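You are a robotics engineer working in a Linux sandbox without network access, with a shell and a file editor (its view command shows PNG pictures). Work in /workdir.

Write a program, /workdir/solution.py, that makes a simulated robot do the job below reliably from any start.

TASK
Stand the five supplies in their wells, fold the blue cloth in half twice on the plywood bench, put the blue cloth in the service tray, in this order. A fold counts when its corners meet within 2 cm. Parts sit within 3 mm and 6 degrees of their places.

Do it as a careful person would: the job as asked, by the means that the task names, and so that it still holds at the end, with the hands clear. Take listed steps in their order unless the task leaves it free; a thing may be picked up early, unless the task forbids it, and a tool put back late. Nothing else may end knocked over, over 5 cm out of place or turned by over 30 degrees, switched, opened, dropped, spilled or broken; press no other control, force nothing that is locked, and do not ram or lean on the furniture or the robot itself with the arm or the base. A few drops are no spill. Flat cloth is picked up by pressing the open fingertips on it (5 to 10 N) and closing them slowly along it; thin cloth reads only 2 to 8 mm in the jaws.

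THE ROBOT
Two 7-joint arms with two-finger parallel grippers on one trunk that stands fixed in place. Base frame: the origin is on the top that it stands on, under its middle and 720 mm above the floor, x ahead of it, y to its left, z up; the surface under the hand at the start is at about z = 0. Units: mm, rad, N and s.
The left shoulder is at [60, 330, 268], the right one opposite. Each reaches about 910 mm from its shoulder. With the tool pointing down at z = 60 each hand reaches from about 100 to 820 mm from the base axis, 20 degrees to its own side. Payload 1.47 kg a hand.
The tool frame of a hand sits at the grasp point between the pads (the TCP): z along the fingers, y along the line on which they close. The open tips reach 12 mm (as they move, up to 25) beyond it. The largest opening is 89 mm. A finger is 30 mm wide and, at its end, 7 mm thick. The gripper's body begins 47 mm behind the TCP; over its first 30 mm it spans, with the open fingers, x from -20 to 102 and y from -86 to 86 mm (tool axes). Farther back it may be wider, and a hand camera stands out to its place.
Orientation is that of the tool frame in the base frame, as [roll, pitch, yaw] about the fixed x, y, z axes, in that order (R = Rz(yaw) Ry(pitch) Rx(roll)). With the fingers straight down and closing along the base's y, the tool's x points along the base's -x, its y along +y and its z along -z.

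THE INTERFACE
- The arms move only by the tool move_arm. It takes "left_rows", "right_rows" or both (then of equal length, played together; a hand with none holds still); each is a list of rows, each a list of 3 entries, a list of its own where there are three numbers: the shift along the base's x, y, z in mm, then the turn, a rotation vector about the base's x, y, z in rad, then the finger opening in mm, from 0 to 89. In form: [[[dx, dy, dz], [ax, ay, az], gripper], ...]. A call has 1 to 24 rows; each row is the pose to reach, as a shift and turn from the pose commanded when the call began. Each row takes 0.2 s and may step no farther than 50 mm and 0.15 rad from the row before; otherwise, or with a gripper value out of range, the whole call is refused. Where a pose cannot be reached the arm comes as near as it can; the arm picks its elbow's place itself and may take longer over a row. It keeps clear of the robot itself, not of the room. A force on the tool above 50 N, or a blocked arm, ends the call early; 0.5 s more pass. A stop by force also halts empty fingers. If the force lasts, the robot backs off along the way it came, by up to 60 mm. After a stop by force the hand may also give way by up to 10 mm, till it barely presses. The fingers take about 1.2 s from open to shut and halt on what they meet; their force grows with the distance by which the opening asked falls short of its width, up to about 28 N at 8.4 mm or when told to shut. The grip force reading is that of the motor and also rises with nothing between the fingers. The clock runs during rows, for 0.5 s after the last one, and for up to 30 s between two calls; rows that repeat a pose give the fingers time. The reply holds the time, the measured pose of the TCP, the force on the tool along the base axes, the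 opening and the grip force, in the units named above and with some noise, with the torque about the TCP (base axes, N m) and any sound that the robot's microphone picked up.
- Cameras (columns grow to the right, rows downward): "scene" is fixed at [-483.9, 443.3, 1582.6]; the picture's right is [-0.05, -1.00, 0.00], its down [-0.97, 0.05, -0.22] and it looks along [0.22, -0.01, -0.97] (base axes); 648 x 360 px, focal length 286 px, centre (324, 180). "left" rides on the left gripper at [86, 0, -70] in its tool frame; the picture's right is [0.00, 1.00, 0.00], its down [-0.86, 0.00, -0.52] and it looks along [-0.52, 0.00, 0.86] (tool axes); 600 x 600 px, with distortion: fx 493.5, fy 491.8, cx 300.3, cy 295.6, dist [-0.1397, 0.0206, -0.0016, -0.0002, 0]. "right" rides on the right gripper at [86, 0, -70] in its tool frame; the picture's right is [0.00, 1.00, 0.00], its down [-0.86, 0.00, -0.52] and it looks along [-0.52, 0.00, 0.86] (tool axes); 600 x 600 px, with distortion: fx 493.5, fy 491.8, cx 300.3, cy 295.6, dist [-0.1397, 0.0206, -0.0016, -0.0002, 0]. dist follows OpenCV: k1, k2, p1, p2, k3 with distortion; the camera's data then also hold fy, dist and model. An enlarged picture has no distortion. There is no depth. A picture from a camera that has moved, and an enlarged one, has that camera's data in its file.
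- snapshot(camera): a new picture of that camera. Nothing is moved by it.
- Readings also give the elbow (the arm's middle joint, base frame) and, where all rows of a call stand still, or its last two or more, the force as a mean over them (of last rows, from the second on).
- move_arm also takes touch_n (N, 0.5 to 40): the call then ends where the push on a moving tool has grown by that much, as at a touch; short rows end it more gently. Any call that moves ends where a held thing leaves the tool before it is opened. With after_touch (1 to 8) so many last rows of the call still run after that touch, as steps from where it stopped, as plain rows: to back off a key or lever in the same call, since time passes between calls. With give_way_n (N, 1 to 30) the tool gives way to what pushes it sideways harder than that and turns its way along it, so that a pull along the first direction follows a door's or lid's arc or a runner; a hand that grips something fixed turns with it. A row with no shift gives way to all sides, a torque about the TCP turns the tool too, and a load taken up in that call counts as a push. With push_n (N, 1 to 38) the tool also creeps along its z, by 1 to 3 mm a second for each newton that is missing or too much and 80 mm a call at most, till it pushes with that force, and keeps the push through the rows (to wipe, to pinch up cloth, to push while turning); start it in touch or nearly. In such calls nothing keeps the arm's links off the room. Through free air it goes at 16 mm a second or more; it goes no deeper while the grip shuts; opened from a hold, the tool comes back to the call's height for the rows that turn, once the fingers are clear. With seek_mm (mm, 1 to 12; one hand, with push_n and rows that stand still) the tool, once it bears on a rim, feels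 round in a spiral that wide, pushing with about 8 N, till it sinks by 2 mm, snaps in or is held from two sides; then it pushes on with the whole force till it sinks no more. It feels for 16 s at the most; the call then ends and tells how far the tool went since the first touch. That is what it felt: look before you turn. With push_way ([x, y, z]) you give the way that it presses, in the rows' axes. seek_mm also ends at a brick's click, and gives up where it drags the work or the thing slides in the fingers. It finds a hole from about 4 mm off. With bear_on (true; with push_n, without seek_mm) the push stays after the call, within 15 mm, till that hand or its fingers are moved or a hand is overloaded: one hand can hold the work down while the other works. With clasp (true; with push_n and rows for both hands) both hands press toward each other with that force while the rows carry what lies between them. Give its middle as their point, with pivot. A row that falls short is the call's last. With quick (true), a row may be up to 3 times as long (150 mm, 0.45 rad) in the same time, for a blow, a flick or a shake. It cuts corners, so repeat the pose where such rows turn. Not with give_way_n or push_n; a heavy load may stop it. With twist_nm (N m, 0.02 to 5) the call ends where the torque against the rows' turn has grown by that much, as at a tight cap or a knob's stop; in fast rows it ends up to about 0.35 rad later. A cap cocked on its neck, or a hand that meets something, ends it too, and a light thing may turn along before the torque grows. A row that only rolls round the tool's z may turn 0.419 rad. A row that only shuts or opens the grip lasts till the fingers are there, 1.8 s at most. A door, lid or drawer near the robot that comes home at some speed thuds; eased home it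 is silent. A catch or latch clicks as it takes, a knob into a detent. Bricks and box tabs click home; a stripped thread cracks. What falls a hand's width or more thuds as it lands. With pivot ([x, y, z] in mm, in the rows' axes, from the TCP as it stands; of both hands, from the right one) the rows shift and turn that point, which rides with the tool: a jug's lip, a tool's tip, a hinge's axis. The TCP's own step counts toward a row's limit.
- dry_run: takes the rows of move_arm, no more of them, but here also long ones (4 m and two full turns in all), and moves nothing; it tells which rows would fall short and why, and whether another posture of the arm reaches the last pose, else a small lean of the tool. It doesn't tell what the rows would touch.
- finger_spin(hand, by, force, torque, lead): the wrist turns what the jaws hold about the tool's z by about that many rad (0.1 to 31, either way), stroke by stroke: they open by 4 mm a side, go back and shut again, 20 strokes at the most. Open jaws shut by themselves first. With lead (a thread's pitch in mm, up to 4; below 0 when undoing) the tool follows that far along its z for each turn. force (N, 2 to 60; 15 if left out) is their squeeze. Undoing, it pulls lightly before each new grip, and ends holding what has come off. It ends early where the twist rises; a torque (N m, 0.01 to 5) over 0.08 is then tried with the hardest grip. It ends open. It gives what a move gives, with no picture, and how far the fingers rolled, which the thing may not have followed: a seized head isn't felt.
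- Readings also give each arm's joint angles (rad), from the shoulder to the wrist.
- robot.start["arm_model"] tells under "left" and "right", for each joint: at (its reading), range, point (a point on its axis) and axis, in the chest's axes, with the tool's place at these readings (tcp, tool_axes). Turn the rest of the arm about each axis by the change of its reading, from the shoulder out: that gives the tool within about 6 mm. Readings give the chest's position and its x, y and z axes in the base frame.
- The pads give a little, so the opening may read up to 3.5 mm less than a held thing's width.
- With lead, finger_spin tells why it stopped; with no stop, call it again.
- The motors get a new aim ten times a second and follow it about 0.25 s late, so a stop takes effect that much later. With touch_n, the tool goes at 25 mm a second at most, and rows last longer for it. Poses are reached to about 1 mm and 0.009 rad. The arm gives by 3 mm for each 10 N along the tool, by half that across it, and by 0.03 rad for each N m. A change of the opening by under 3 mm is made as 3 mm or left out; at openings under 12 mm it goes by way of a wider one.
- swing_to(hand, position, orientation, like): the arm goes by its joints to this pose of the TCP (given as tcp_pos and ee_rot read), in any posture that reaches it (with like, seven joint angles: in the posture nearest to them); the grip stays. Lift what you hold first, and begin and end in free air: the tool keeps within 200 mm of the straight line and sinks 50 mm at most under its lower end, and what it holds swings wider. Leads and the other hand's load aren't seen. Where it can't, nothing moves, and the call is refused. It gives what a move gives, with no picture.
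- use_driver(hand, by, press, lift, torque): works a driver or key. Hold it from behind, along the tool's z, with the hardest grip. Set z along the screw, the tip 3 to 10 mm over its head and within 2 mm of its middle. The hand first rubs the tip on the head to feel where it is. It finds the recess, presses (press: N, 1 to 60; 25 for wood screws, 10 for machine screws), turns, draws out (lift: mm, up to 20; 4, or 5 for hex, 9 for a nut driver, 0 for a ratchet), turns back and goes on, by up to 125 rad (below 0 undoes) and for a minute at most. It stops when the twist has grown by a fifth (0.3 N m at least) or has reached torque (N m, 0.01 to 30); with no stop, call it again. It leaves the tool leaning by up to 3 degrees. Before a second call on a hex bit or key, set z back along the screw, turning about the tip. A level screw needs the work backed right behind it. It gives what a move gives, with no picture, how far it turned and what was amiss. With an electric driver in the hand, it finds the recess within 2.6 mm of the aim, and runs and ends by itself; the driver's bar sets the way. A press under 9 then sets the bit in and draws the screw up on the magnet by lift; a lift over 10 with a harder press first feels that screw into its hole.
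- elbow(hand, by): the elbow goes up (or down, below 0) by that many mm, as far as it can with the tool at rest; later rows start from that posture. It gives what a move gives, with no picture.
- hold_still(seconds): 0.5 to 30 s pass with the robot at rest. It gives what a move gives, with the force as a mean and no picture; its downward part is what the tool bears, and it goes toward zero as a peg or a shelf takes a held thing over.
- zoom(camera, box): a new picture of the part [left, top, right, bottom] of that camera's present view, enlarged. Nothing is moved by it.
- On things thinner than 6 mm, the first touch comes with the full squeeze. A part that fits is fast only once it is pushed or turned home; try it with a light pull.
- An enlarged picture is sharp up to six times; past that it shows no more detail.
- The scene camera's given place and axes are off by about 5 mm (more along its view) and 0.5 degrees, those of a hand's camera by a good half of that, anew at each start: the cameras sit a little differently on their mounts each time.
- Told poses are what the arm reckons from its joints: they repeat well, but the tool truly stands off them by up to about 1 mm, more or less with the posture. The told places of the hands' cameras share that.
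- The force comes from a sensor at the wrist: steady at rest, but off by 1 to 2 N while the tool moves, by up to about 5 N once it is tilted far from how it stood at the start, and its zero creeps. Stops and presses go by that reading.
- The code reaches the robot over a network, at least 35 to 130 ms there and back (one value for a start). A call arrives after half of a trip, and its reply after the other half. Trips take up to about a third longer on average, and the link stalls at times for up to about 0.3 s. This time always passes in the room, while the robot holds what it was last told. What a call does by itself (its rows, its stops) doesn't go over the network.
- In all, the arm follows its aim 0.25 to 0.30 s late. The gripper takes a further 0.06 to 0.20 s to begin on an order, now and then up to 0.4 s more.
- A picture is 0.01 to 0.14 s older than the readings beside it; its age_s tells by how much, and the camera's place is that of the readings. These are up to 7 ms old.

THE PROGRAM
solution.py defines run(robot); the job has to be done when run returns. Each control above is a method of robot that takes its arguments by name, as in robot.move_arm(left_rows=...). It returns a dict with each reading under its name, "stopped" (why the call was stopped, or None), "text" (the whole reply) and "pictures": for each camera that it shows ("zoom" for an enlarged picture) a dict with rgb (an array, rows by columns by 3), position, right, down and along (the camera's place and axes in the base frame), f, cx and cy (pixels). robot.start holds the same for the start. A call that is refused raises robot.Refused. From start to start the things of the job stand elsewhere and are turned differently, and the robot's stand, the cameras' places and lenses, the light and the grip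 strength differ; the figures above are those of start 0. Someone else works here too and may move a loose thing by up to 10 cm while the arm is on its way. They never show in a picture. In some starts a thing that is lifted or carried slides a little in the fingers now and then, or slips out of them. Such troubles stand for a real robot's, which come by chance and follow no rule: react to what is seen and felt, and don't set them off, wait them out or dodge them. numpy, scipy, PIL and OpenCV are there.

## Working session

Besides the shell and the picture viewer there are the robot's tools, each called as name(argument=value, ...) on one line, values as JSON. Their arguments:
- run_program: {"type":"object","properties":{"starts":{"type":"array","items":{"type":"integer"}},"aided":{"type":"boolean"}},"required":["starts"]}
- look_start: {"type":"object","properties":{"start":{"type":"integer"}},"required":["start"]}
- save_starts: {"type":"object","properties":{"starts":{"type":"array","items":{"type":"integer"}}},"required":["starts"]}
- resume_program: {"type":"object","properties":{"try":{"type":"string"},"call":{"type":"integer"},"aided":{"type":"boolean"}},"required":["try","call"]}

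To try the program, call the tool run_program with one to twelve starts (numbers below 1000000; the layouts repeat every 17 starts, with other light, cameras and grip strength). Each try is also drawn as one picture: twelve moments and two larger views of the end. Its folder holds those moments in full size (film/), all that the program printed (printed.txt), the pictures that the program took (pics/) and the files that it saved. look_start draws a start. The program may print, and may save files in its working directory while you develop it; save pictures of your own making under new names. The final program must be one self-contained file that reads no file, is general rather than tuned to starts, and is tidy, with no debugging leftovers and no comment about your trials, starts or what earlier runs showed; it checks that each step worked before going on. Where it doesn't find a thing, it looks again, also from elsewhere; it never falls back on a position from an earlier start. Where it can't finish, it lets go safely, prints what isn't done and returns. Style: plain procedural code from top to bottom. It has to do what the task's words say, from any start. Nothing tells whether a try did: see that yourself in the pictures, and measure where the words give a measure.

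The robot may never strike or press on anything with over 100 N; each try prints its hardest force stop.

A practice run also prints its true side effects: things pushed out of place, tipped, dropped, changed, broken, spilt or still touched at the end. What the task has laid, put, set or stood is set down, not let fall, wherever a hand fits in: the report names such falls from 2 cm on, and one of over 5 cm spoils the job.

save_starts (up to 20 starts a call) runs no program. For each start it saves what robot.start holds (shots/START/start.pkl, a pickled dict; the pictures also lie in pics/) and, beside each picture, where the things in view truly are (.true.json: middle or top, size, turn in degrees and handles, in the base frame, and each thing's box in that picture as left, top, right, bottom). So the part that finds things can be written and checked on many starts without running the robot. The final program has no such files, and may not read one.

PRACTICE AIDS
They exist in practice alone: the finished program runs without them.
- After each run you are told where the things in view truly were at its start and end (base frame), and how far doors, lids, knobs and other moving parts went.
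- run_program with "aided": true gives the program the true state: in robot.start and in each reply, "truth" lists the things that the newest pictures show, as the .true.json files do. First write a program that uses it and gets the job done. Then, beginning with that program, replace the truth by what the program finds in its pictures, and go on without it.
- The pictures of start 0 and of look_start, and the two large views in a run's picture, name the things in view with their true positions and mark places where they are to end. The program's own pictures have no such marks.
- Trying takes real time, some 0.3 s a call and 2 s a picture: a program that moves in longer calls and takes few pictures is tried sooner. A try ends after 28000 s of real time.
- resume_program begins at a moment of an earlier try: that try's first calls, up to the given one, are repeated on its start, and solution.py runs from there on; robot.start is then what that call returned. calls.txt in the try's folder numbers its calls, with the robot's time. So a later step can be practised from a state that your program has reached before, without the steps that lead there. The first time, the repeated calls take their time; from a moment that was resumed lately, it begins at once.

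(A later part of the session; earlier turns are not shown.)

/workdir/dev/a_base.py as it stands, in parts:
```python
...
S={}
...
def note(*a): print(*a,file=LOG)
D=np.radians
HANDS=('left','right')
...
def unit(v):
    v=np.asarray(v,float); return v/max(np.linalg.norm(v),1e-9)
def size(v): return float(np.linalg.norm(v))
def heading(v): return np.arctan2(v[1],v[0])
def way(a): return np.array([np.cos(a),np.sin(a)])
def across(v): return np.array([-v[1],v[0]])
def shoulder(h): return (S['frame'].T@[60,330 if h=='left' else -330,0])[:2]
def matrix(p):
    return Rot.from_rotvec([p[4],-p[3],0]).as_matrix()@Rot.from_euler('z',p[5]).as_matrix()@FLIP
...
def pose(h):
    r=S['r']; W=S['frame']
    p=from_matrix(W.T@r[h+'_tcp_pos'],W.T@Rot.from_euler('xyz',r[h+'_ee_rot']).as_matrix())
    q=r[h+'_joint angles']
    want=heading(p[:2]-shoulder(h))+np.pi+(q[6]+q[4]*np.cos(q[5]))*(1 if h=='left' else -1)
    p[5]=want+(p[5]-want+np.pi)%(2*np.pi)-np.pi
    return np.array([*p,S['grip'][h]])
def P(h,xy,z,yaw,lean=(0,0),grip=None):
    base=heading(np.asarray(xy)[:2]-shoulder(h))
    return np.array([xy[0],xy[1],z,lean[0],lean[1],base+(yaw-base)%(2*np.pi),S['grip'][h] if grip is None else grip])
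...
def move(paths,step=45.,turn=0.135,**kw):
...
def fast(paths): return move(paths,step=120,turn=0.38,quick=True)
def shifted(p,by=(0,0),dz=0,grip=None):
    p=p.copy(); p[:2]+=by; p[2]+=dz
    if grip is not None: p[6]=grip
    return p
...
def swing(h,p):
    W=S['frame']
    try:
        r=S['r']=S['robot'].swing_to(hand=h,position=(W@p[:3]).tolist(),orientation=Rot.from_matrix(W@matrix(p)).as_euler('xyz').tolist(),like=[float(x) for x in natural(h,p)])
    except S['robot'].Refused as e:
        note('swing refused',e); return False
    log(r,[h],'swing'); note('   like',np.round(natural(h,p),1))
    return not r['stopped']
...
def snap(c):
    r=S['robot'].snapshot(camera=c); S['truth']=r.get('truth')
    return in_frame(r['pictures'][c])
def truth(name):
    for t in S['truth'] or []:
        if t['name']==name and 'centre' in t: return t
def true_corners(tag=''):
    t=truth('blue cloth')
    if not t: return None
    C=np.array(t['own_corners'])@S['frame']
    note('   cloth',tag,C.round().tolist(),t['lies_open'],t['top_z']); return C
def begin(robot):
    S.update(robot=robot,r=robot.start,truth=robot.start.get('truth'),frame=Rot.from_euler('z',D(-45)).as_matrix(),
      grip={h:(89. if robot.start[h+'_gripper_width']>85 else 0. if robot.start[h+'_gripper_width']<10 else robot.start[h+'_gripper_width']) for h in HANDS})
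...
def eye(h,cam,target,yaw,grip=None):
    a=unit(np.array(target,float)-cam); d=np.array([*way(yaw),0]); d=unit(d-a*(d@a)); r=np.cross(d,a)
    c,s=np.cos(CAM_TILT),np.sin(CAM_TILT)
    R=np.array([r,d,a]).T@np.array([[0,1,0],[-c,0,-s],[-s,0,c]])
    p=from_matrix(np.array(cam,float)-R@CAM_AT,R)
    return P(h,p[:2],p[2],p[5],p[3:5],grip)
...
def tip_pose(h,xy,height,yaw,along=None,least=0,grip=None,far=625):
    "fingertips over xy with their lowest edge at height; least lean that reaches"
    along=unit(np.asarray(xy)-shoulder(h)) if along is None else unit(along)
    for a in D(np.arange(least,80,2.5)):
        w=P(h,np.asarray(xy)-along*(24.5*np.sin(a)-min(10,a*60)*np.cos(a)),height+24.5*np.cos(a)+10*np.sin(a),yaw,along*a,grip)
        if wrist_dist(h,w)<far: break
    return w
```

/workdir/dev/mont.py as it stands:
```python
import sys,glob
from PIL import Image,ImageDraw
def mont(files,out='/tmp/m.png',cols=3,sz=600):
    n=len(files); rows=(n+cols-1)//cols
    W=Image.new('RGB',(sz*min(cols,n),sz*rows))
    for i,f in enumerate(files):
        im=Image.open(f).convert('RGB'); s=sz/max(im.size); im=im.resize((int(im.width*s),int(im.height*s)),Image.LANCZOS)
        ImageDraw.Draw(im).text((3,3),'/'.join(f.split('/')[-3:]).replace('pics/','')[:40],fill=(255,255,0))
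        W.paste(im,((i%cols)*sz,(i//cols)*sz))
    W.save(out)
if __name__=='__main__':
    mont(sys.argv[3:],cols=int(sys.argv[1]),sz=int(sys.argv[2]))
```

```bash
cd /workdir && cut -c1-130 runs/012_start15/log.txt | tail -n +6; python dev/mont.py 4 400 $(ls runs/012_start15/pics/*png | grep -v scene | tail -n +2)
```

```text
 138.0  l [565.9  26.9  87.1] l[ 21. -18.] y140 F[-0.1  0.8 -0.1] w42.9 q[0.9, 1.1, 0.2, 1.0, -0.0, 0.7, -0.5]
 138.0  r [883.2  57.3  84.8] l[-0.  0.] y231 F[0.3 0.6 0.1] w42.6 q[-0.4, 0.8, 0.0, 1.3, -0.0, 1.0, -0.5]
 139.4  l [564.1  27.7  32.6] l[ 21. -17.] y141 F[-0.4  1.1 -0.4] w42.9 q[0.9, 1.2, 0.2, 1.0, -0.0, 0.6, -0.5]
 139.4  r [883.4  57.2  31.2] l[0. 0.] y231 F[-0.1  0.5  0.1] w42.6 q[-0.4, 0.9, 0.0, 1.3, -0.0, 0.9, -0.5]
 141.9  l [577.9  33.2  30.4] l[ 22. -17.] y141 F[0.9 1.6 5.7] w2.7 q[0.9, 1.2, 0.2, 0.8, -0.0, 0.6, -0.5]
 141.9  r [875.8  64.3  26.4] l[0. 0.] y231 F[-2.5  0.5  6. ] w3.4 q[-0.4, 0.9, 0.0, 1.4, -0.0, 0.9, -0.5]
pinched {'left': 2.7, 'right': 3.4}
   cloth pinched [[525.0, 335.0, 3.0], [839.0, 362.0, 8.0], [875.0, 62.0, 1.0], [579.0, 32.0, 8.0]] 0.97 18.0
 143.6  l [569.2  92.1 173.8] l[ 21. -17.] y141 F[0.1 0.9 0. ] w2.7 q[0.8, 0.9, 0.3, 1.0, 0.0, 0.8, -0.5]
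 143.6  r [869.  123.8 172.7] l[ 0. -0.] y231 F[-0.4  0.6  0.4] w2.3 q[-0.3, 0.8, 0.0, 1.1, -0.0, 1.3, -0.4]
 146.1  l [567.2  33.9 378.9] l[ 41. -13.] y135 F[-0.9  1.3 -0.3] w2.7 q[1.0, 0.7, 0.2, 1.0, -0.2, 0.7, -0.4]
 146.1  r [869.9  31.1 380.1] l[9. 3.] y225 F[-0.3  0.7 -0.1] w2.3 q[-0.4, 0.5, -0.0, 1.0, 0.0, 1.5, -0.4]
   cloth hang [[568.0, 77.0, 45.0], [885.0, 47.0, 64.0], [873.0, 32.0, 355.0], [576.0, 35.0, 358.0]] 0.15 369.0
 149.8  l [576.3 354.3 151. ] l[20.  2.] y135 F[-0.4  0.5 -0.3] w2.7 q[0.6, 0.9, 0.2, 1.0, -0.2, 0.9, -0.8]
 149.8  r [862.2 353.7 152.8] l[20. 19.] y225 F[-0.1  0.5  0.1] w2.3 q[-0.1, 1.0, 0.0, 1.0, -0.0, 0.7, -0.0]
   cloth far [[562.0, 142.0, 1.0], [878.0, 150.0, 8.0], [870.0, 361.0, 130.0], [577.0, 361.0, 129.0]] 0.72 145.0
 152.3  l [576.3 245.5 141.8] l[20. -1.] y135 F[-0.4  0.9 -0.4] w2.7 q[0.7, 0.9, 0.2, 1.0, -0.2, 0.8, -0.7]
 152.3  r [868.1 248.5 139.3] l[10.  7.] y225 F[ 0.1  0.5 -0.1] w2.3 q[-0.2, 0.9, 0.0, 1.0, -0.0, 1.0, -0.1]
   cloth apex [[562.0, 142.0, 1.0], [878.0, 150.0, 8.0], [872.0, 251.0, 114.0], [578.0, 251.0, 119.0]] 0.52 131.0
 155.1  l [578.  159.4  34.3] l[ 16. -15.] y135 F[-0.4  0.9 -0.2] w2.7 q[0.7, 1.2, 0.3, 0.9, -0.0, 0.8, -0.7]
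 155.1  r [861.  166.7  32.9] l[0. 0.] y225 F[-0.1  0.6  0.5] w2.3 q[-0.2, 1.0, 0.0, 1.1, -0.0, 1.0, -0.2]
   cloth down [[560.0, 136.0, 1.0], [878.0, 149.0, 8.0], [860.0, 165.0, 7.0], [578.0, 159.0, 11.0]] 0.5 23.0
 156.8  l [569.5 149.8  34.5] l[ 16. -15.] y135 F[ 0.1  0.9 -0.3] w39.9 q[0.7, 1.2, 0.3, 1.0, -0.0, 0.7, -0.7]
 156.8  r [870.7 157.6  32.2] l[-0.  0.] y225 F[-0.   0.3 -0.1] w39.5 q[-0.3, 1.0, 0.0, 1.1, -0.0, 1.1, -0.3]
   cloth opened [[569.0, 135.0, 1.0], [893.0, 136.0, 1.0], [883.0, 144.0, 8.0], [578.0, 148.0, 3.0]] 0.51 18.0
 159.1  l [569.8 149.3 134.1] l[ 16. -15.] y135 F[-0.3  1.  -0.1] w39.9 q[0.7, 1.0, 0.3, 0.9, -0.0, 0.9, -0.7]
 159.1  r [870.4 157.5 131.9] l[-0.  0.] y225 F[-0.1  0.6 -0.1] w39.5 q[-0.3, 0.9, 0.0, 1.0, -0.0, 1.3, -0.3]
 160.9  l [199.3 380.4 329.5] l[21. -0.] y180 F[-0.5  0.5 -0.3] w39.9 q[0.4, -0.5, 0.1, 2.3, 0.2, 1.0, -0.4]
 162.5  r [662.5 199.5 346.8] l[31.  0.] y180 F[0.5 0.6 0.1] w88.9 q[0.2, -0.0, -0.1, 1.9, -0.5, 1.0, 1.2]
   cloth fold1 [[569.0, 135.0, 1.0], [894.0, 134.0, 5.0], [895.0, 134.0, 8.0], [578.0, 148.0, 3.0]] 0.51 14.0
pairs 15.427248620541588 3.3166247903554047
```

View /tmp/m.png

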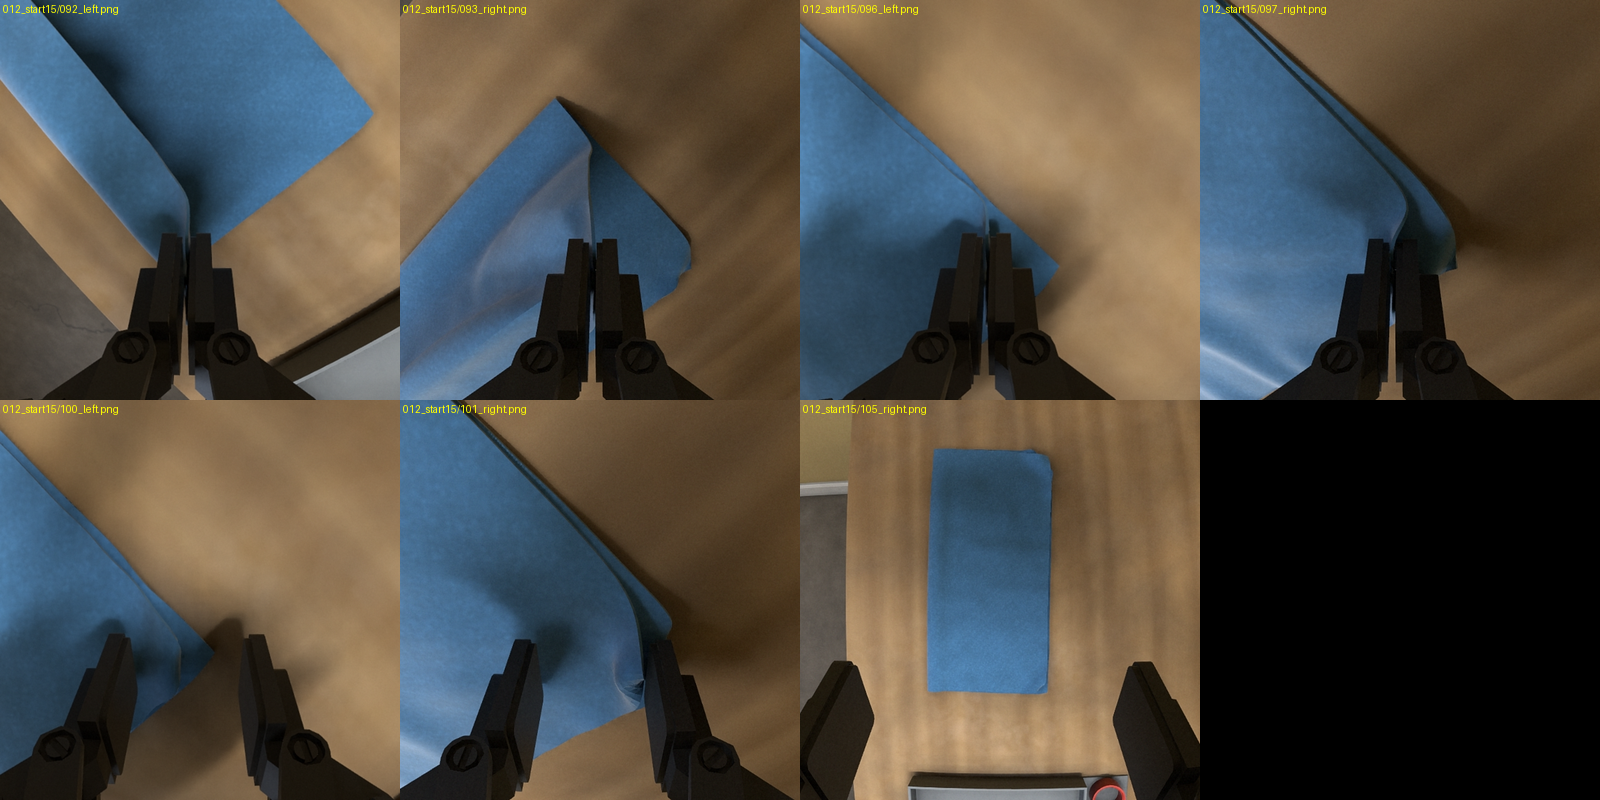

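```bash
cd /workdir && cat > dev/exp.py <<'EOF'
def edge_pose(h,q,d,height,grip,least=0):
    along=across(d)
    if along@(q-shoulder(h))<0: along=-along
    return tip_pose(h,q,height,heading(-along),along,least,grip,632)
def zoom(h): S['robot'].zoom(camera=h,box=[150,220,450,520])
def cycle(ids,E,side,shift,n=6,w0=36):
    snap('scene'); C0=true_corners('before'); mid=C0[:,:2].mean(0)
    K={h:C0[i,:2] for h,i in zip(HANDS,ids)}; eu=unit(K['right']-K['left']); d=across(eu); d*=np.sign(d@(mid-K['left']))
    sg={'left':1,'right':-1}
    ws={h:edge_pose(h,K[h]+eu*sg[h]*side+d*(E-w0/2),d,0,w0) for h in HANDS}
    fast({h:[shifted(w,dz=40)] for h,w in ws.items()})
    move({h:[shifted(w,dz=7)] for h,w in ws.items()},step=20)
    ws={h:pose(h) for h in ws}
    gs=[w0]*3+list(np.arange(w0-6,8,-6))+[0,0]
    move({h:[shifted(w,d*(w0-g)/2*shift,0,g) for g in gs] for h,w in ws.items()},push_n=n)
    def rel(tag):
        snap('scene'); C=np.array(truth('blue cloth')['own_corners'])@S['frame']
        far=[i for i in range(4) if i not in ids]; drift=(C-C0)[far,:2].mean(0)
        for h,i in zip(HANDS,ids):
            p=pose(h); tip=p[:3]+24.5*matrix(p)[:,2]
            note('RES',(E,side,shift),h[0],i,tag,'w',S['r'][h+'_gripper_width'],'c-tip',np.array([(C[i]-tip)[:2]@d,(C[i]-tip)[:2]@eu*sg[h],C[i,2]]).round(),'c-K-drift',np.array([(C[i,:2]-K[h]-drift)@d,(C[i,:2]-K[h]-drift)@eu*sg[h],C[i,2]]).round(),'drift',(drift@d).round())
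    for h in HANDS: zoom(h)
    rel('closed')
    ws={h:pose(h) for h in ws}
    move({h:[shifted(w,d*30,50),shifted(w,d*0,7)] for h,w in ws.items()},step=25)
    ws={h:pose(h) for h in ws}
    move({h:[shifted(w,-d*g/2,0,g) for g in (10,20,30,36)]+[shifted(w,-d*24,k,36) for k in (3,20,50)] for h,w in ws.items()})
    rel('freed ')
def run(robot):
    begin(robot)
    swing('right',P('right',(850,200),200,D(225),grip=40)); swing('left',P('left',(540,200),200,D(180),(D(20),0),40))
    cycle((3,2),16,12,0.6)
    cycle((3,2),20,12,0.6)
    cycle((3,2),24,12,0.6)
    cycle((3,2),28,12,0.6)
    cycle((0,1),20,12,0.6)
    cycle((0,1),24,12,0.6)
EOF
cat dev/a_base.py dev/exp.py > solution.py && python -c "import solution" && rm -f log.txt
```

```text
(no output)
```

resume_program(try="008_start15", call=56, aided=true)

```text
start 15: the program ran to its end; ended at 196 s after 62 calls; force stops 0; side effects: none; picture: runs/013_start15/film.png
truly, at the start (base frame, mm): contact spray can middle [216.0, 65.0, 62.0], turned -113.0 degrees; flux bottle middle [114.0, 159.0, 47.0], turned 14.0 degrees; solder tube middle [125.0, 67.0, 47.0], turned 105.0 degrees; glue tube middle [171.0, 123.0, 42.0], turned 141.0 degrees; paste jar middle [237.0, 149.0, 36.0], turned 62.0 degrees; blue cloth middle [558.0, -431.0, 22.0], its own corners [[617.0, -528.0, 10.0], [620.0, -424.0, 1.0], [548.0, -343.0, 1.0], [523.0, -533.0, 2.0]], 20% lying open; plywood bench top [134.0, -149.0, 0.0], turned 135.0 degrees; service tray top [371.0, -82.0, 4.0], turned 135.0 degrees; service tray middle [346.0, -106.0, 15.0], turned 135.0 degrees; supplies mat middle [197.0, 119.0, 6.0], turned 135.0 degrees
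truly, at the end (base frame, mm): contact spray can middle [216.0, 65.0, 62.0], turned -113.0 degrees; flux bottle middle [114.0, 159.0, 47.0], turned 14.0 degrees; solder tube middle [125.0, 67.0, 47.0], turned 105.0 degrees; glue tube middle [171.0, 123.0, 42.0], turned 141.0 degrees; paste jar middle [237.0, 149.0, 36.0], turned 62.0 degrees; blue cloth middle [617.0, -377.0, 2.0], its own corners [[572.0, -148.0, 4.0], [826.0, -334.0, 20.0], [660.0, -607.0, 6.0], [399.0, -412.0, 9.0]], 96% lying open; plywood bench top [134.0, -149.0, 0.0], turned 135.0 degrees; service tray top [371.0, -82.0, 4.0], turned 135.0 degrees; service tray middle [346.0, -106.0, 15.0], turned 135.0 degrees
```

```bash
cd /workdir && grep -E "RES|>>|cloth" runs/013_start15/log.txt | cut -c1-200; python dev/mont.py 6 300 runs/013_start15/pics/*zoom*.png
```

```text
   cloth before [[520.0, 342.0, 3.0], [837.0, 368.0, 8.0], [892.0, 50.0, 1.0], [560.0, 17.0, 4.0]] 0.99 10.0
RES (16, 12, 0.6) l 3 closed w 2.7 c-tip [ -1. -25.   0.] c-K-drift [21. 14.  0.] drift -13.0
RES (16, 12, 0.6) r 2 closed w 0.0 c-tip [ -2. -11.   1.] c-K-drift [ 23. -11.   1.] drift -13.0
    >> stopped in row 3 (right hand): the held thing left the tool; the commanded pose is now the measured one
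RES (16, 12, 0.6) l 3 freed  w 36.1 c-tip [-24. -28.   4.] c-K-drift [ 0. 10.  4.] drift -14.0
RES (16, 12, 0.6) r 2 freed  w 36.1 c-tip [-18. -10.   1.] c-K-drift [ 7. -8.  1.] drift -14.0
   cloth before [[513.0, 322.0, 3.0], [829.0, 359.0, 8.0], [891.0, 44.0, 1.0], [562.0, 4.0, 4.0]] 0.98 10.0
RES (20, 12, 0.6) l 3 closed w 1.9 c-tip [ -0. -21.   4.] c-K-drift [15.  3.  4.] drift -5.0
RES (20, 12, 0.6) r 2 closed w 2.3 c-tip [ -1. -11.   1.] c-K-drift [16. -1.  1.] drift -5.0
RES (20, 12, 0.6) l 3 freed  w 36.5 c-tip [  4. -24.   2.] c-K-drift [-2. -0.  2.] drift -4.0
RES (20, 12, 0.6) r 2 freed  w 36.1 c-tip [ 15. -10.  12.] c-K-drift [ 7.  3. 12.] drift -4.0
   cloth before [[513.0, 319.0, 3.0], [830.0, 354.0, 8.0], [888.0, 47.0, 12.0], [563.0, -3.0, 2.0]] 0.97 12.0
RES (24, 12, 0.6) l 3 closed w 2.3 c-tip [ -0. -16.   1.] c-K-drift [22.  9.  1.] drift -7.0
RES (24, 12, 0.6) r 2 closed w 3.0 c-tip [  1. -11.   5.] c-K-drift [25. -1.  5.] drift -7.0
RES (24, 12, 0.6) l 3 freed  w 36.5 c-tip [  2. -21.   2.] c-K-drift [4. 2. 2.] drift -8.0
RES (24, 12, 0.6) r 2 freed  w 36.5 c-tip [  5. -14.  10.] c-K-drift [ 7.  0. 10.] drift -8.0
   cloth before [[514.0, 313.0, 3.0], [834.0, 343.0, 8.0], [890.0, 45.0, 10.0], [566.0, -6.0, 2.0]] 0.95 16.0
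RES (28, 12, 0.6) l 3 closed w 3.4 c-tip [  0. -18.   9.] c-K-drift [23. 11.  9.] drift -4.0
RES (28, 12, 0.6) r 2 closed w 3.0 c-tip [  1. -13.   6.] c-K-drift [24. -4.  6.] drift -4.0
RES (28, 12, 0.6) l 3 freed  w 35.7 c-tip [  1. -20.   9.] c-K-drift [ 4. 12.  9.] drift -6.0
RES (28, 12, 0.6) r 2 freed  w 36.1 c-tip [-15.  -7.   5.] c-K-drift [-12.  -0.   5.] drift -6.0
   cloth before [[511.0, 301.0, 3.0], [829.0, 341.0, 8.0], [887.0, 26.0, 5.0], [573.0, -8.0, 9.0]] 0.95 14.0
RES (20, 12, 0.6) l 0 closed w 1.9 c-tip [-3. -9.  0.] c-K-drift [13.  7.  0.] drift -3.0
RES (20, 12, 0.6) r 1 closed w 2.7 c-tip [-1.  6. 22.] c-K-drift [14.  7. 22.] drift -3.0
RES (20, 12, 0.6) l 0 freed  w 36.1 c-tip [ 10. -15.   2.] c-K-drift [ 2. -2.  2.] drift -2.0
RES (20, 12, 0.6) r 1 freed  w 36.5 c-tip [ 8.  7. 21.] c-K-drift [-1.  7. 21.] drift -2.0
   cloth before [[511.0, 302.0, 2.0], [824.0, 343.0, 21.0], [893.0, 32.0, 6.0], [573.0, -8.0, 9.0]] 0.95 21.0
RES (24, 12, 0.6) l 0 closed w 2.7 c-tip [  1. -12.   8.] c-K-drift [20.  4.  8.] drift -3.0
RES (24, 12, 0.6) r 1 closed w 2.7 c-tip [-1.  4. 25.] c-K-drift [16.  4. 25.] drift -3.0
RES (24, 12, 0.6) l 0 freed  w 35.7 c-tip [  9. -18.   4.] c-K-drift [ 4. -4.  4.] drift -2.0
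RES (24, 12, 0.6) r 1 freed  w 36.1 c-tip [ 2.  3. 20.] c-K-drift [-3.  5. 20.] drift -2.0
```

View /tmp/m.png

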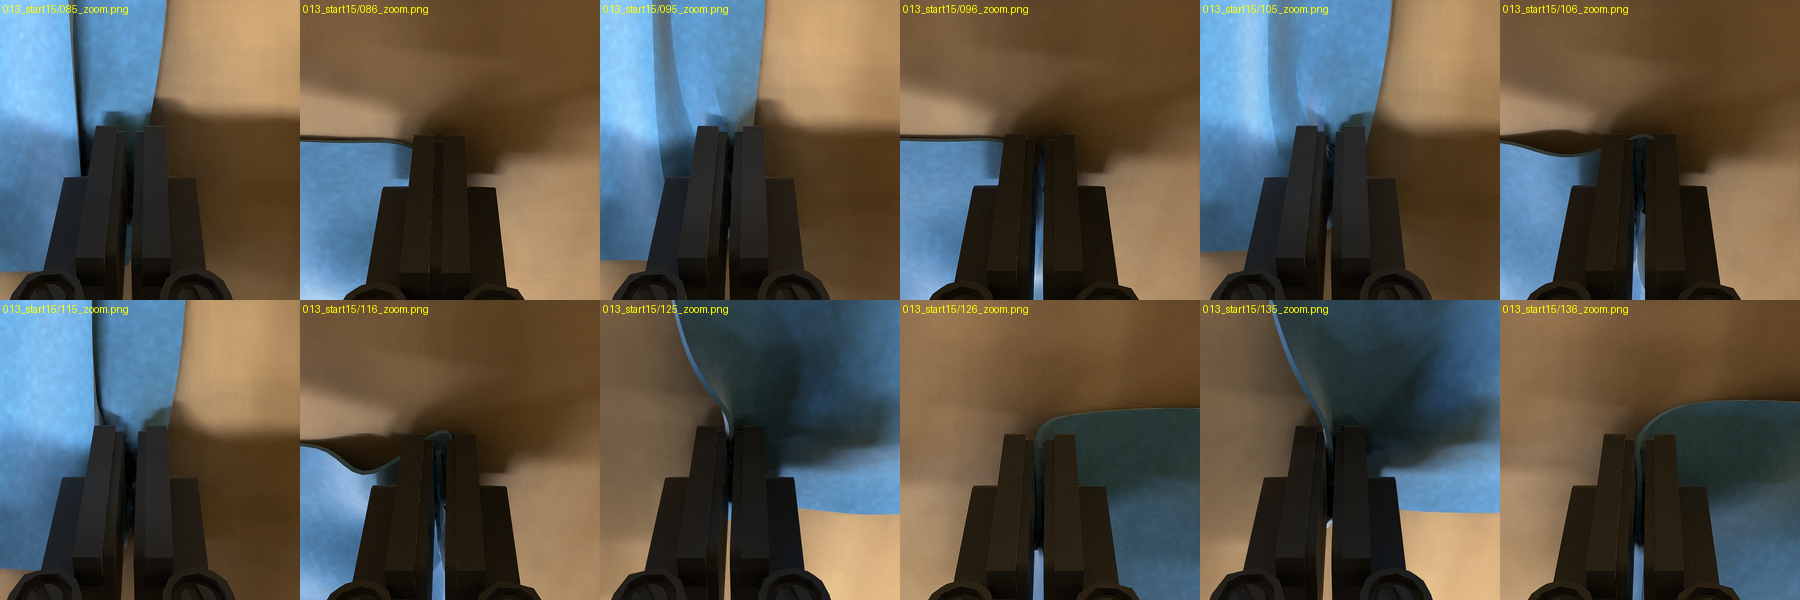

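```bash
cd /workdir && cat > dev/exp.py <<'EOF'
SG={'left':1,'right':-1}
def pad_pose(h,q,d,height,grip,yaw=None,least=0,along=None):
    side=across(d)
    if side@(q-shoulder(h))<0: side=-side
    return tip_pose(h,q,height,heading(-side) if yaw is None else yaw,side if along is None else along,least,grip,632)
def pinch(ws,ds,n=6):
    move({h:[shifted(w,dz=8)] for h,w in ws.items()},step=20)
    ws={h:pose(h) for h in ws}; w0=S['grip']['left']
    gs=[w0]*3+list(np.arange(w0-6,8,-6))+[0,0]
    move({h:[shifted(w,ds[h]*(w0-g)*0.3,0,g) for g in gs] for h,w in ws.items()},push_n=n)
    note('pinched',{h:S['r'][h+'_gripper_width'] for h in ws})
def let_go(ds):
    ws={h:pose(h) for h in ds}
    move({h:[shifted(w,-ds[h]*g/2,0,g) for g in (10,20,30,36)]+[shifted(w,-ds[h]*24,k,36) for k in (3,20,60,100)] for h,w in ws.items()})
def both(tag,pics=True):
    snap('scene'); C=true_corners(tag)
    if pics:
        for h in HANDS: snap(h)
    return C
def park(): fast({'left':[P('left',(200,380),330,D(180),(D(20),0),40)]})
def look(tag,c=(700,200),z=450):
    park(); fast({'right':[eye('right',np.array([*c,z]),[*c,0],D(180),89)]}); snap('right'); return true_corners(tag)
def go(ps,**kw): return move({h:[p[h] for p in ps] for h in HANDS},**kw)
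def run(robot):
    begin(robot); E=24; UL=555; VT=140; W0=36
    C=true_corners('start'); FL,FR,BR,BL=C[:,:2]
    eu=unit(BR-BL); ev=across(eu); side={'left':12,'right':20}
    ds={h:ev for h in HANDS}; K={'left':BL,'right':BR}
    ws={h:pad_pose(h,K[h]+eu*SG[h]*side[h]+ev*(E-W0/2),ev,0,W0) for h in HANDS}
    swing('right',shifted(ws['right'],dz=250)); swing('left',shifted(ws['left'],dz=200))
    fast({h:[shifted(w,dz=60)] for h,w in ws.items()})
    pinch(ws,ds); both('pinched',False)
    move({h:[shifted(pose(h),ev*60,150)] for h in HANDS})
    def pair(v,z): return {'left':tip_pose('left',(UL+12,v),z,D(180),least=20),'right':tip_pose('right',(UL+310,v),z,D(180))}
    L=310
    go([pair(VT-110,L+45)])
    go([pair(VT-60,L-3),pair(VT+60,L-85),pair(VT+215,125)],step=40)
    go([pair(VT+165,150),pair(VT+105,115)],step=30)
    C=both('apex')
    K={'left':C[0,:2],'right':C[1,:2]}; eu=unit(K['right']-K['left']); ev=across(eu); mid=(K['left']+K['right'])/2
    end={h:pad_pose(h,mid-eu*SG[h]*(165-side[h])+ev*(E-4),ev,7.5,0) for h in HANDS}
    go([{h:shifted(end[h],ev*40,48) for h in HANDS},{h:shifted(end[h],ev*10,18) for h in HANDS},end],step=20)
    both('down')
    let_go({h:ev for h in HANDS})
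    C=look('fold1')
    note('pairs',size(C[0]-C[3]),size(C[1]-C[2]))
    # fold 2
    A=(C[0,:2]+C[3,:2])/2; B=(C[1,:2]+C[2,:2])/2; eu=unit(B-A); ev=across(eu); F=A+ev*166
    ds={'left':unit(eu-ev),'right':eu}
    ws={'left':pad_pose('left',F+ds['left']*(32-W0/2),ds['left'],0,W0),'right':pad_pose('right',A+ev*18+eu*(E-W0/2),eu,0,W0,heading(ev),10,ev)}
    swing('right',shifted(ws['right'],dz=200)); fast({'right':[shifted(ws['right'],dz=60)]}); fast({'left':[shifted(ws['left'],dz=160),shifted(ws['left'],dz=60)]})
    pinch(ws,ds); both('pinched2')
    span=size((pose('left')-pose('right'))[:2]); note('span',span)
    def pair(c,a,z):
        return {'left':tip_pose('left',c,z,D(300)+a*0.83,(1,0),20),'right':tip_pose('right',c+way(a)*126,z,D(180)+a,across(way(a)) if a==0 else way(a+np.pi),10*(a<0))}
    c0=F+ds['left']*25
    go([pair(c0+(70,0),D(-90),110),pair(c0+(70,-30),D(-70),250),pair(c0+(30,-120),D(-35),345),pair(np.array([UL+21,VT-110]),0,L+45)])
    both('hang2')
    def at(v,z): return pair(np.array([UL+21,v]),0,z)
    go([at(VT-60,L-3),at(VT+60,L-85),at(VT+215,125)],step=40)
    go([at(VT+165,150),at(VT+105,115)],step=30)
    C=both('apex2')
    B=(C[1,:2]+C[2,:2])/2; eu=np.array([1.,0]); ev=across(eu)
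    end={'right':pad_pose('right',B-eu*18+ev*(E-4),ev,11,0),'left':tip_pose('left',B-eu*144+ev*18,11,D(300),(1,0),15,0)}
    go([{h:shifted(end[h],ev*40,48) for h in HANDS},{h:shifted(end[h],ev*10,18) for h in HANDS},end],step=20)
    both('down2')
    let_go({'right':ev,'left':way(D(30))})
    C=look('fold2',(640,220),350)
    note('spread',max(size(a-b) for a in C for b in C))
    # carry
    B=C[:,:2].mean(0); ds={h:ev for h in HANDS}
    ws={'right':pad_pose('right',B-eu*18+ev*(28-W0/2),ev,0,W0),'left':pad_pose('left',B-eu*148+ev*(28-W0/2),ev,0,W0)}
    fast({'right':[shifted(ws['right'],dz=60)]}); fast({'left':[shifted(ws['left'],dz=160),shifted(ws['left'],dz=60)]})
    pinch(ws,ds); both('pinched3')
    def pair(u,v,z): return {'left':tip_pose('left',(u-65,v),z,D(180),(1,0),12),'right':tip_pose('right',(u+65,v),z,D(180),(-1,0),0)}
    T=np.array([320,204])
    go([pair(B[0]-83,B[1]+70,80),pair(B[0]-83,B[1]+60,215),pair(T[0],T[1]-135,215)])
    go([pair(T[0],T[1]-105,160),pair(T[0],T[1]+30,40),pair(T[0],T[1]+50,16)],step=30)
    both('down3')
    let_go({h:-ev for h in HANDS})
    fast({'left':[P('left',(50,380),330,D(180),(0,0),40)]}); fast({'right':[eye('right',np.array([*T,350]),[*T,0],D(180),89)]}); snap('right'); C=true_corners('end')
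    note('spread',max(size(a-b) for a in C for b in C))
EOF
cat dev/a_base.py dev/exp.py > solution.py && python -c "import solution" && rm -f log.txt
```

```text
(no output)
```

resume_program(try="008_start15", call=56, aided=true)

```text
start 15: the program ran to its end; ended at 211 s after 62 calls; force stops 0; side effects: none; picture: runs/014_start15/film.png
truly, at the start (base frame, mm): contact spray can middle [216.0, 65.0, 62.0], turned -113.0 degrees; flux bottle middle [114.0, 159.0, 47.0], turned 14.0 degrees; solder tube middle [125.0, 67.0, 47.0], turned 105.0 degrees; glue tube middle [171.0, 123.0, 42.0], turned 141.0 degrees; paste jar middle [237.0, 149.0, 36.0], turned 62.0 degrees; blue cloth middle [558.0, -431.0, 22.0], its own corners [[617.0, -528.0, 10.0], [620.0, -424.0, 1.0], [548.0, -343.0, 1.0], [523.0, -533.0, 2.0]], 20% lying open; plywood bench top [134.0, -149.0, 0.0], turned 135.0 degrees; service tray top [371.0, -82.0, 4.0], turned 135.0 degrees; service tray middle [346.0, -106.0, 15.0], turned 135.0 degrees; supplies mat middle [197.0, 119.0, 6.0], turned 135.0 degrees
truly, at the end (base frame, mm): contact spray can middle [216.0, 65.0, 62.0], turned -113.0 degrees; flux bottle middle [114.0, 159.0, 47.0], turned 14.0 degrees; solder tube middle [125.0, 67.0, 47.0], turned 105.0 degrees; glue tube middle [171.0, 123.0, 42.0], turned 141.0 degrees; paste jar middle [237.0, 149.0, 36.0], turned 62.0 degrees; blue cloth middle [505.0, -295.0, 8.0], its own corners [[562.0, -304.0, 5.0], [384.0, -353.0, 10.0], [589.0, -431.0, 14.0], [527.0, -331.0, 20.0]], 35% lying open; plywood bench top [134.0, -149.0, 0.0], turned 135.0 degrees; service tray top [363.0, -77.0, 4.0], turned 133.0 degrees; service tray middle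 [337.0, -100.0, 15.0], turned 133.0 degrees; supplies mat middle [197.0, 119.0, 6.0], turned 135.0 degrees
```

```bash
cd /workdir && grep -E "RES|>>|cloth|pairs|spread|pinched|span" runs/014_start15/log.txt | cut -c1-200; python dev/mont.py 6 300 $(ls runs/014_start15/pics/*png | grep -v scene | tail -n +2)
```

```text
   cloth start [[520.0, 342.0, 3.0], [837.0, 368.0, 8.0], [892.0, 50.0, 1.0], [560.0, 17.0, 4.0]] 0.99 10.0
pinched {'left': 2.3, 'right': 2.7}
   cloth pinched [[523.0, 339.0, 3.0], [841.0, 363.0, 8.0], [892.0, 68.0, 1.0], [563.0, 33.0, 1.0]] 0.95 14.0
   cloth apex [[566.0, 117.0, 1.0], [881.0, 136.0, 8.0], [894.0, 250.0, 120.0], [554.0, 243.0, 114.0]] 0.51 133.0
   cloth down [[562.0, 104.0, 1.0], [879.0, 139.0, 9.0], [886.0, 156.0, 4.0], [556.0, 139.0, 7.0]] 0.51 19.0
   cloth fold1 [[559.0, 104.0, 1.0], [883.0, 107.0, 7.0], [885.0, 127.0, 5.0], [554.0, 129.0, 2.0]] 0.5 18.0
pairs 26.095976701399785 20.71231517720802
pinched {'left': 3.0, 'right': 2.3}
   cloth pinched2 [[550.0, 115.0, 1.0], [879.0, 108.0, 7.0], [882.0, 128.0, 5.0], [573.0, 124.0, 10.0]] 0.5 17.0
span 122.97320846428293
   cloth hang2 [[664.0, 11.0, 211.0], [550.0, 3.0, 1.0], [709.0, 4.0, 29.0], [723.0, 28.0, 363.0]] 0.15 369.0
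   cloth apex2 [[658.0, 264.0, 4.0], [507.0, 62.0, 10.0], [729.0, 98.0, 14.0], [723.0, 245.0, 127.0]] 0.45 129.0
   cloth down2 [[612.0, 182.0, 5.0], [522.0, 23.0, 11.0], [721.0, 112.0, 14.0], [621.0, 100.0, 23.0]] 0.34 39.0
   cloth fold2 [[612.0, 182.0, 5.0], [521.0, 22.0, 10.0], [721.0, 112.0, 14.0], [607.0, 139.0, 20.0]] 0.35 38.0
spread 219.37410968480307
    >> left hand out of reach, approached as far as the arm can: row 4 (row 4: the arm would meet the other arm; short by 54.0 mm and 0.052 rad)
    >> left hand out of reach, approached as far as the arm can: row 5 (row 5: the arm would meet the other arm; short by 12.0 mm and 0.0 rad)
pinched {'right': 0.0, 'left': 0.0}
   cloth pinched3 [[612.0, 182.0, 5.0], [521.0, 22.0, 10.0], [721.0, 112.0, 14.0], [607.0, 139.0, 19.0]] 0.35 38.0
   cloth down3 [[612.0, 182.0, 5.0], [521.0, 22.0, 10.0], [721.0, 112.0, 14.0], [607.0, 139.0, 20.0]] 0.35 38.0
   cloth end [[612.0, 182.0, 5.0], [521.0, 22.0, 10.0], [721.0, 112.0, 14.0], [607.0, 139.0, 20.0]] 0.35 38.0
spread 219.37410968480307
```

View /tmp/m.png

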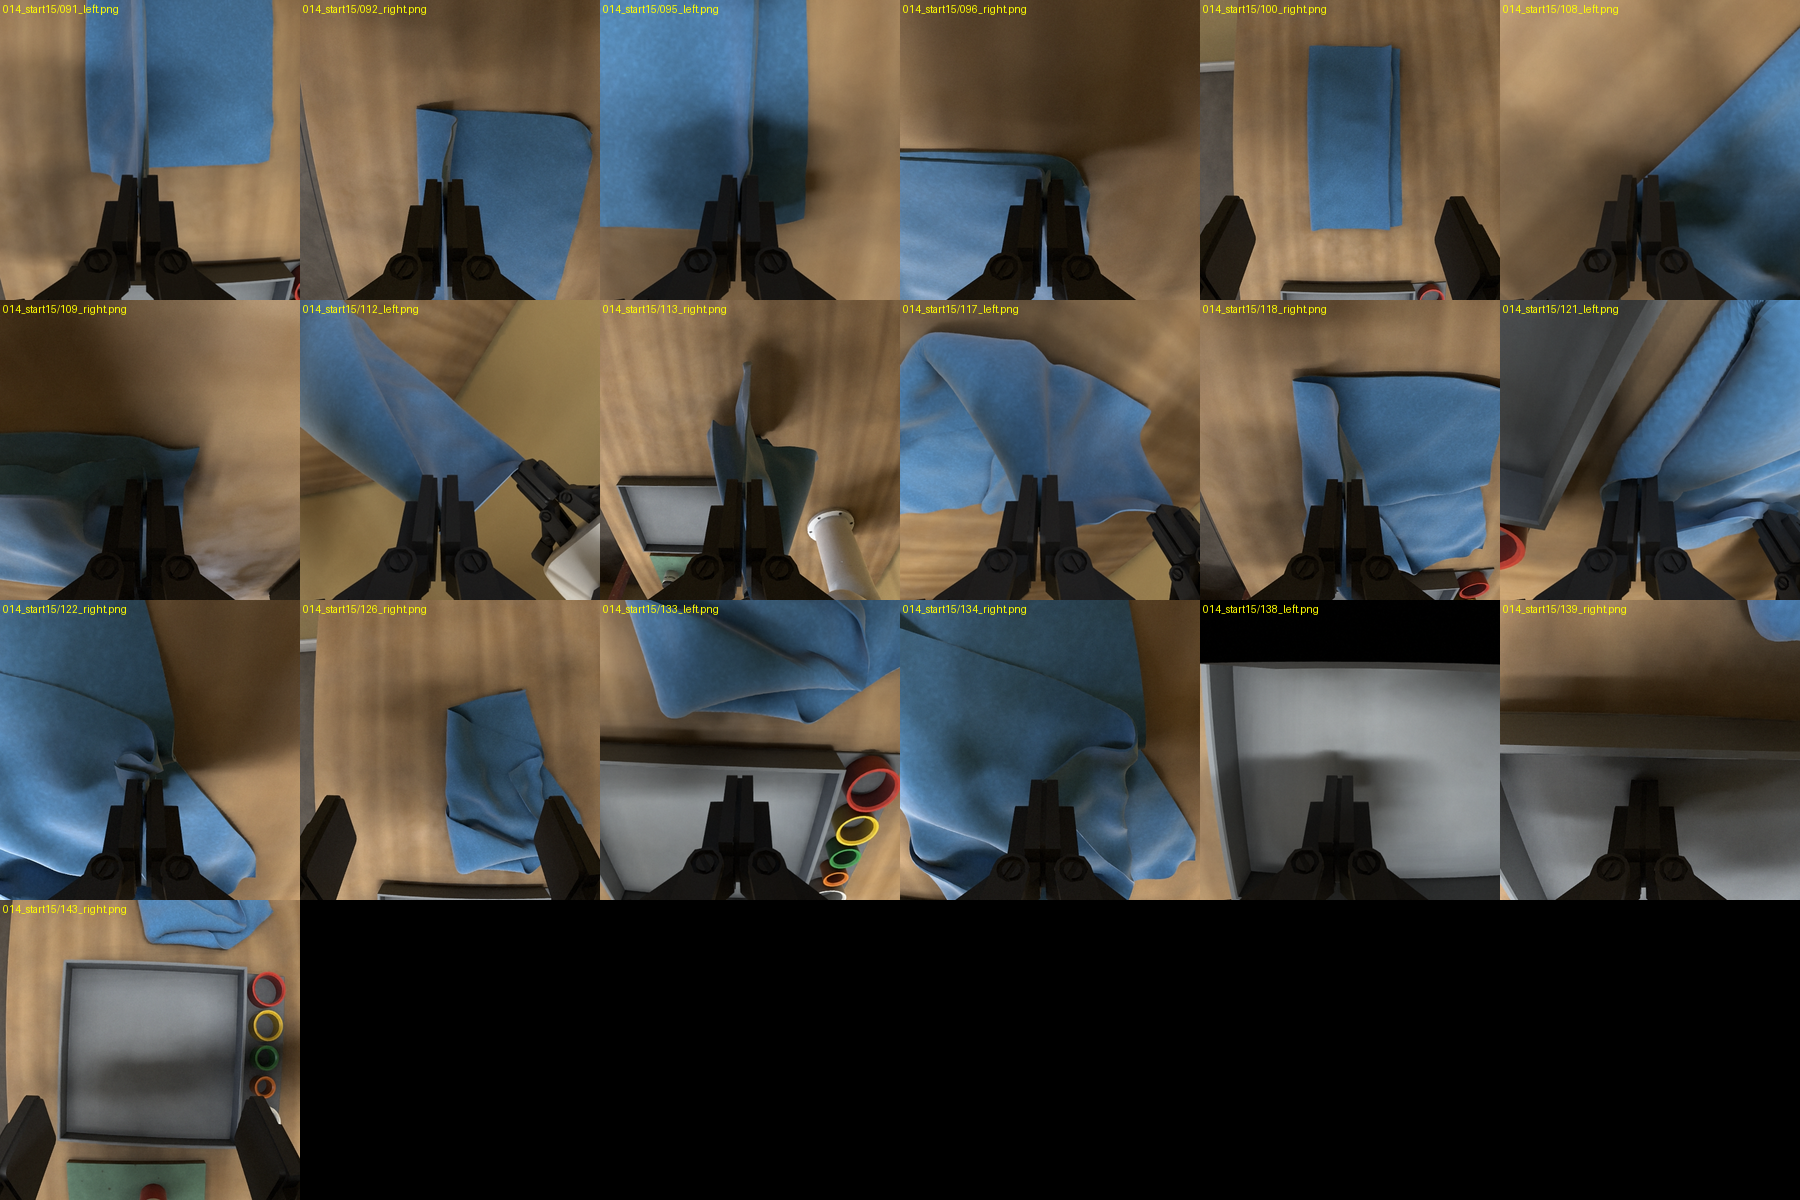

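```bash
cd /workdir && cat > dev/exp.py <<'EOF'
SG={'left':1,'right':-1}
def pad_pose(h,q,d,height,grip,yaw=None,least=0,along=None):
    side=across(d)
    if side@(q-shoulder(h))<0: side=-side
    return tip_pose(h,q,height,heading(-side) if yaw is None else yaw,side if along is None else along,least,grip,632)
def pinch(ws,n=7,dz=8):
    move({h:[shifted(w,dz=dz)] for h,w in ws.items()},step=20)
    ws={h:pose(h) for h in ws}; w0=next(iter(ws.values()))[6]
    gs=[w0]*3+list(np.arange(w0-6,8,-6))+[0,0]
    move({h:[shifted(w,(0.05*k,0),0,g) for k,g in enumerate(gs)] for h,w in ws.items()},push_n=n)
    note('pinched',{h:S['r'][h+'_gripper_width'] for h in ws})
def let_go(ds):
    ws={h:pose(h) for h in ds}
    move({h:[shifted(w,ds[h]*g/2,0,g) for g in (14,26,38)]+[shifted(w,ds[h]*(19+k/2),k,38) for k in (10,30,60)]+[shifted(w,ds[h]*50,100,38)] for h,w in ws.items()})
def both(tag,pics=HANDS):
    snap('scene'); C=true_corners(tag)
    for h in pics: snap(h)
    return C
def park(): fast({'left':[P('left',(200,380),330,D(180),(D(20),0),40)]})
def look(tag,c=(700,200),z=450):
    park(); fast({'right':[eye('right',np.array([*c,z]),[*c,0],D(180),89)]}); snap('right'); return true_corners(tag)
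def go(ps,**kw): return move({h:[p[h] for p in ps] for h in ps[0]},**kw)
def run(robot):
    begin(robot); UL=555; W0=36
    C=true_corners('start'); FL,FR,BR,BL=C[:,:2]
    eu=unit(BR-BL); ev=across(eu); side={'left':14,'right':18}
    K={'left':BL+unit(FL-BL)*164,'right':BR+unit(FR-BR)*165}
    ws={h:pad_pose(h,K[h]+eu*SG[h]*side[h],ev,0,W0) for h in HANDS}
    swing('right',shifted(ws['right'],dz=250)); swing('left',shifted(ws['left'],dz=200))
    fast({h:[shifted(w,dz=60)] for h,w in ws.items()})
    pinch(ws); both('pinched')
    span=size((pose('left')-pose('right'))[:2])-size(pose('left')[3:5])*14
    def pair(v,z): return {'left':tip_pose('left',(UL+14,v),z,D(180),least=15),'right':tip_pose('right',(UL+312,v),z,D(180))}
    move({h:[shifted(pose(h),dz=190)] for h in HANDS},step=30)
    go([pair(50,190)])
    both('hang')
    go([pair(100,145),pair(230,60),pair(300,9)],step=35)
    both('down')
    let_go({h:ev for h in HANDS})
    C=look('fold1')
    note('pairs',size(C[0]-C[3]),size(C[1]-C[2]))
    A=(C[0,:2]+C[3,:2])/2; B=(C[1,:2]+C[2,:2])/2; eu=unit(B-A); ev=across(eu); M=(A+B)/2+ev*75
    w=pad_pose('right',M,eu,0,56,heading(-ev))
    fast({'right':[shifted(w,dz=60)]}); pinch({'right':w},dz=8); both('pinched2',['right'])
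    move({'right':[shifted(pose('right'),dz=190)]},step=30)
    both('hang2',['right'])
    def one(v,z): return {'right':tip_pose('right',(640,v),z,D(180))}
    go([one(50,190)])
    fast({'left':[eye('left',np.array([400,250,200.]),[640,50,100],D(140),40)]})
    both('hang2')
    park()
    go([one(100,135),one(230,55),one(290,11)],step=35)
    both('down2',['right'])
    let_go({'right':np.array([0,1.])})
    C=look('fold2',(640,220),350)
    note('spread',max(size(a-b) for a in C for b in C))
EOF
cat dev/a_base.py dev/exp.py > solution.py && python -c "import solution" && rm -f log.txt
```

```text
(no output)
```

resume_program(try="008_start15", call=56, aided=true)

```text
start 15: the program ran to its end; ended at 184 s after 42 calls; force stops 0; side effects: none; picture: runs/015_start15/film.png
truly, at the start (base frame, mm): contact spray can middle [216.0, 65.0, 62.0], turned -113.0 degrees; flux bottle middle [114.0, 159.0, 47.0], turned 14.0 degrees; solder tube middle [125.0, 67.0, 47.0], turned 105.0 degrees; glue tube middle [171.0, 123.0, 42.0], turned 141.0 degrees; paste jar middle [237.0, 149.0, 36.0], turned 62.0 degrees; blue cloth middle [558.0, -431.0, 22.0], its own corners [[617.0, -528.0, 10.0], [620.0, -424.0, 1.0], [548.0, -343.0, 1.0], [523.0, -533.0, 2.0]], 20% lying open; plywood bench top [134.0, -149.0, 0.0], turned 135.0 degrees; service tray top [371.0, -82.0, 4.0], turned 135.0 degrees; service tray middle [346.0, -106.0, 15.0], turned 135.0 degrees; supplies mat middle [197.0, 119.0, 6.0], turned 135.0 degrees
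truly, at the end (base frame, mm): contact spray can middle [216.0, 65.0, 62.0], turned -113.0 degrees; flux bottle middle [114.0, 159.0, 47.0], turned 14.0 degrees; solder tube middle [125.0, 67.0, 47.0], turned 105.0 degrees; glue tube middle [171.0, 123.0, 42.0], turned 141.0 degrees; paste jar middle [237.0, 149.0, 36.0], turned 62.0 degrees; blue cloth middle [600.0, -331.0, 12.0], its own corners [[614.0, -309.0, 1.0], [627.0, -442.0, 10.0], [539.0, -346.0, 8.0], [535.0, -312.0, 4.0]], 26% lying open; plywood bench top [134.0, -149.0, 0.0], turned 135.0 degrees; service tray top [371.0, -82.0, 4.0], turned 135.0 degrees; service tray middle [346.0, -106.0, 15.0], turned 135.0 degrees; supplies mat middle [197.0, 119.0, 6.0], turned 135.0 degrees
```

```bash
cd /workdir && grep -E "RES|>>|cloth|pairs|spread|pinched|span" runs/015_start15/log.txt | cut -c1-200; python dev/mont.py 5 320 $(ls runs/015_start15/pics/*png | grep -v scene | tail -n +2)
```

```text
   cloth start [[520.0, 342.0, 3.0], [837.0, 368.0, 8.0], [892.0, 50.0, 1.0], [560.0, 17.0, 4.0]] 0.99 10.0
pinched {'left': 2.7, 'right': 3.0}
   cloth pinched [[523.0, 327.0, 3.0], [842.0, 353.0, 8.0], [894.0, 66.0, 1.0], [561.0, 31.0, 4.0]] 0.9 16.0
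    >> left hand out of reach, approached as far as the arm can: row 7 (row 7: the arm is stretched; short by 17.0 mm and 0.0 rad)
   cloth hang [[560.0, 40.0, 37.0], [878.0, 46.0, 46.0], [892.0, 28.0, 40.0], [561.0, 23.0, 44.0]] 0.09 205.0
   cloth down [[564.0, 151.0, 1.0], [881.0, 177.0, 1.0], [902.0, 160.0, 4.0], [567.0, 150.0, 5.0]] 0.48 27.0
    >> right hand out of reach, approached as far as the arm can: row 6 (row 6: the arm is stretched; short by 12.0 mm and 0.0 rad)
   cloth fold1 [[566.0, 153.0, 1.0], [882.0, 176.0, 1.0], [903.0, 159.0, 5.0], [569.0, 151.0, 5.0]] 0.51 12.0
pairs 5.0990195135927925 27.45906043549199
pinched {'right': 10.6}
   cloth pinched2 [[583.0, 156.0, 1.0], [865.0, 178.0, 1.0], [885.0, 161.0, 3.0], [591.0, 156.0, 5.0]] 0.45 32.0
   cloth hang2 [[622.0, 235.0, 1.0], [806.0, 245.0, 8.0], [736.0, 159.0, 32.0], [705.0, 156.0, 48.0]] 0.19 202.0
   cloth hang2 [[650.0, 192.0, 1.0], [752.0, 137.0, 9.0], [596.0, 52.0, 32.0], [579.0, 70.0, 44.0]] 0.16 207.0
   cloth down2 [[653.0, 216.0, 1.0], [756.0, 131.0, 10.0], [626.0, 137.0, 8.0], [600.0, 158.0, 4.0]] 0.25 45.0
   cloth fold2 [[653.0, 216.0, 1.0], [756.0, 131.0, 10.0], [626.0, 136.0, 8.0], [599.0, 158.0, 4.0]] 0.26 44.0
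spread 159.37377450509229
```

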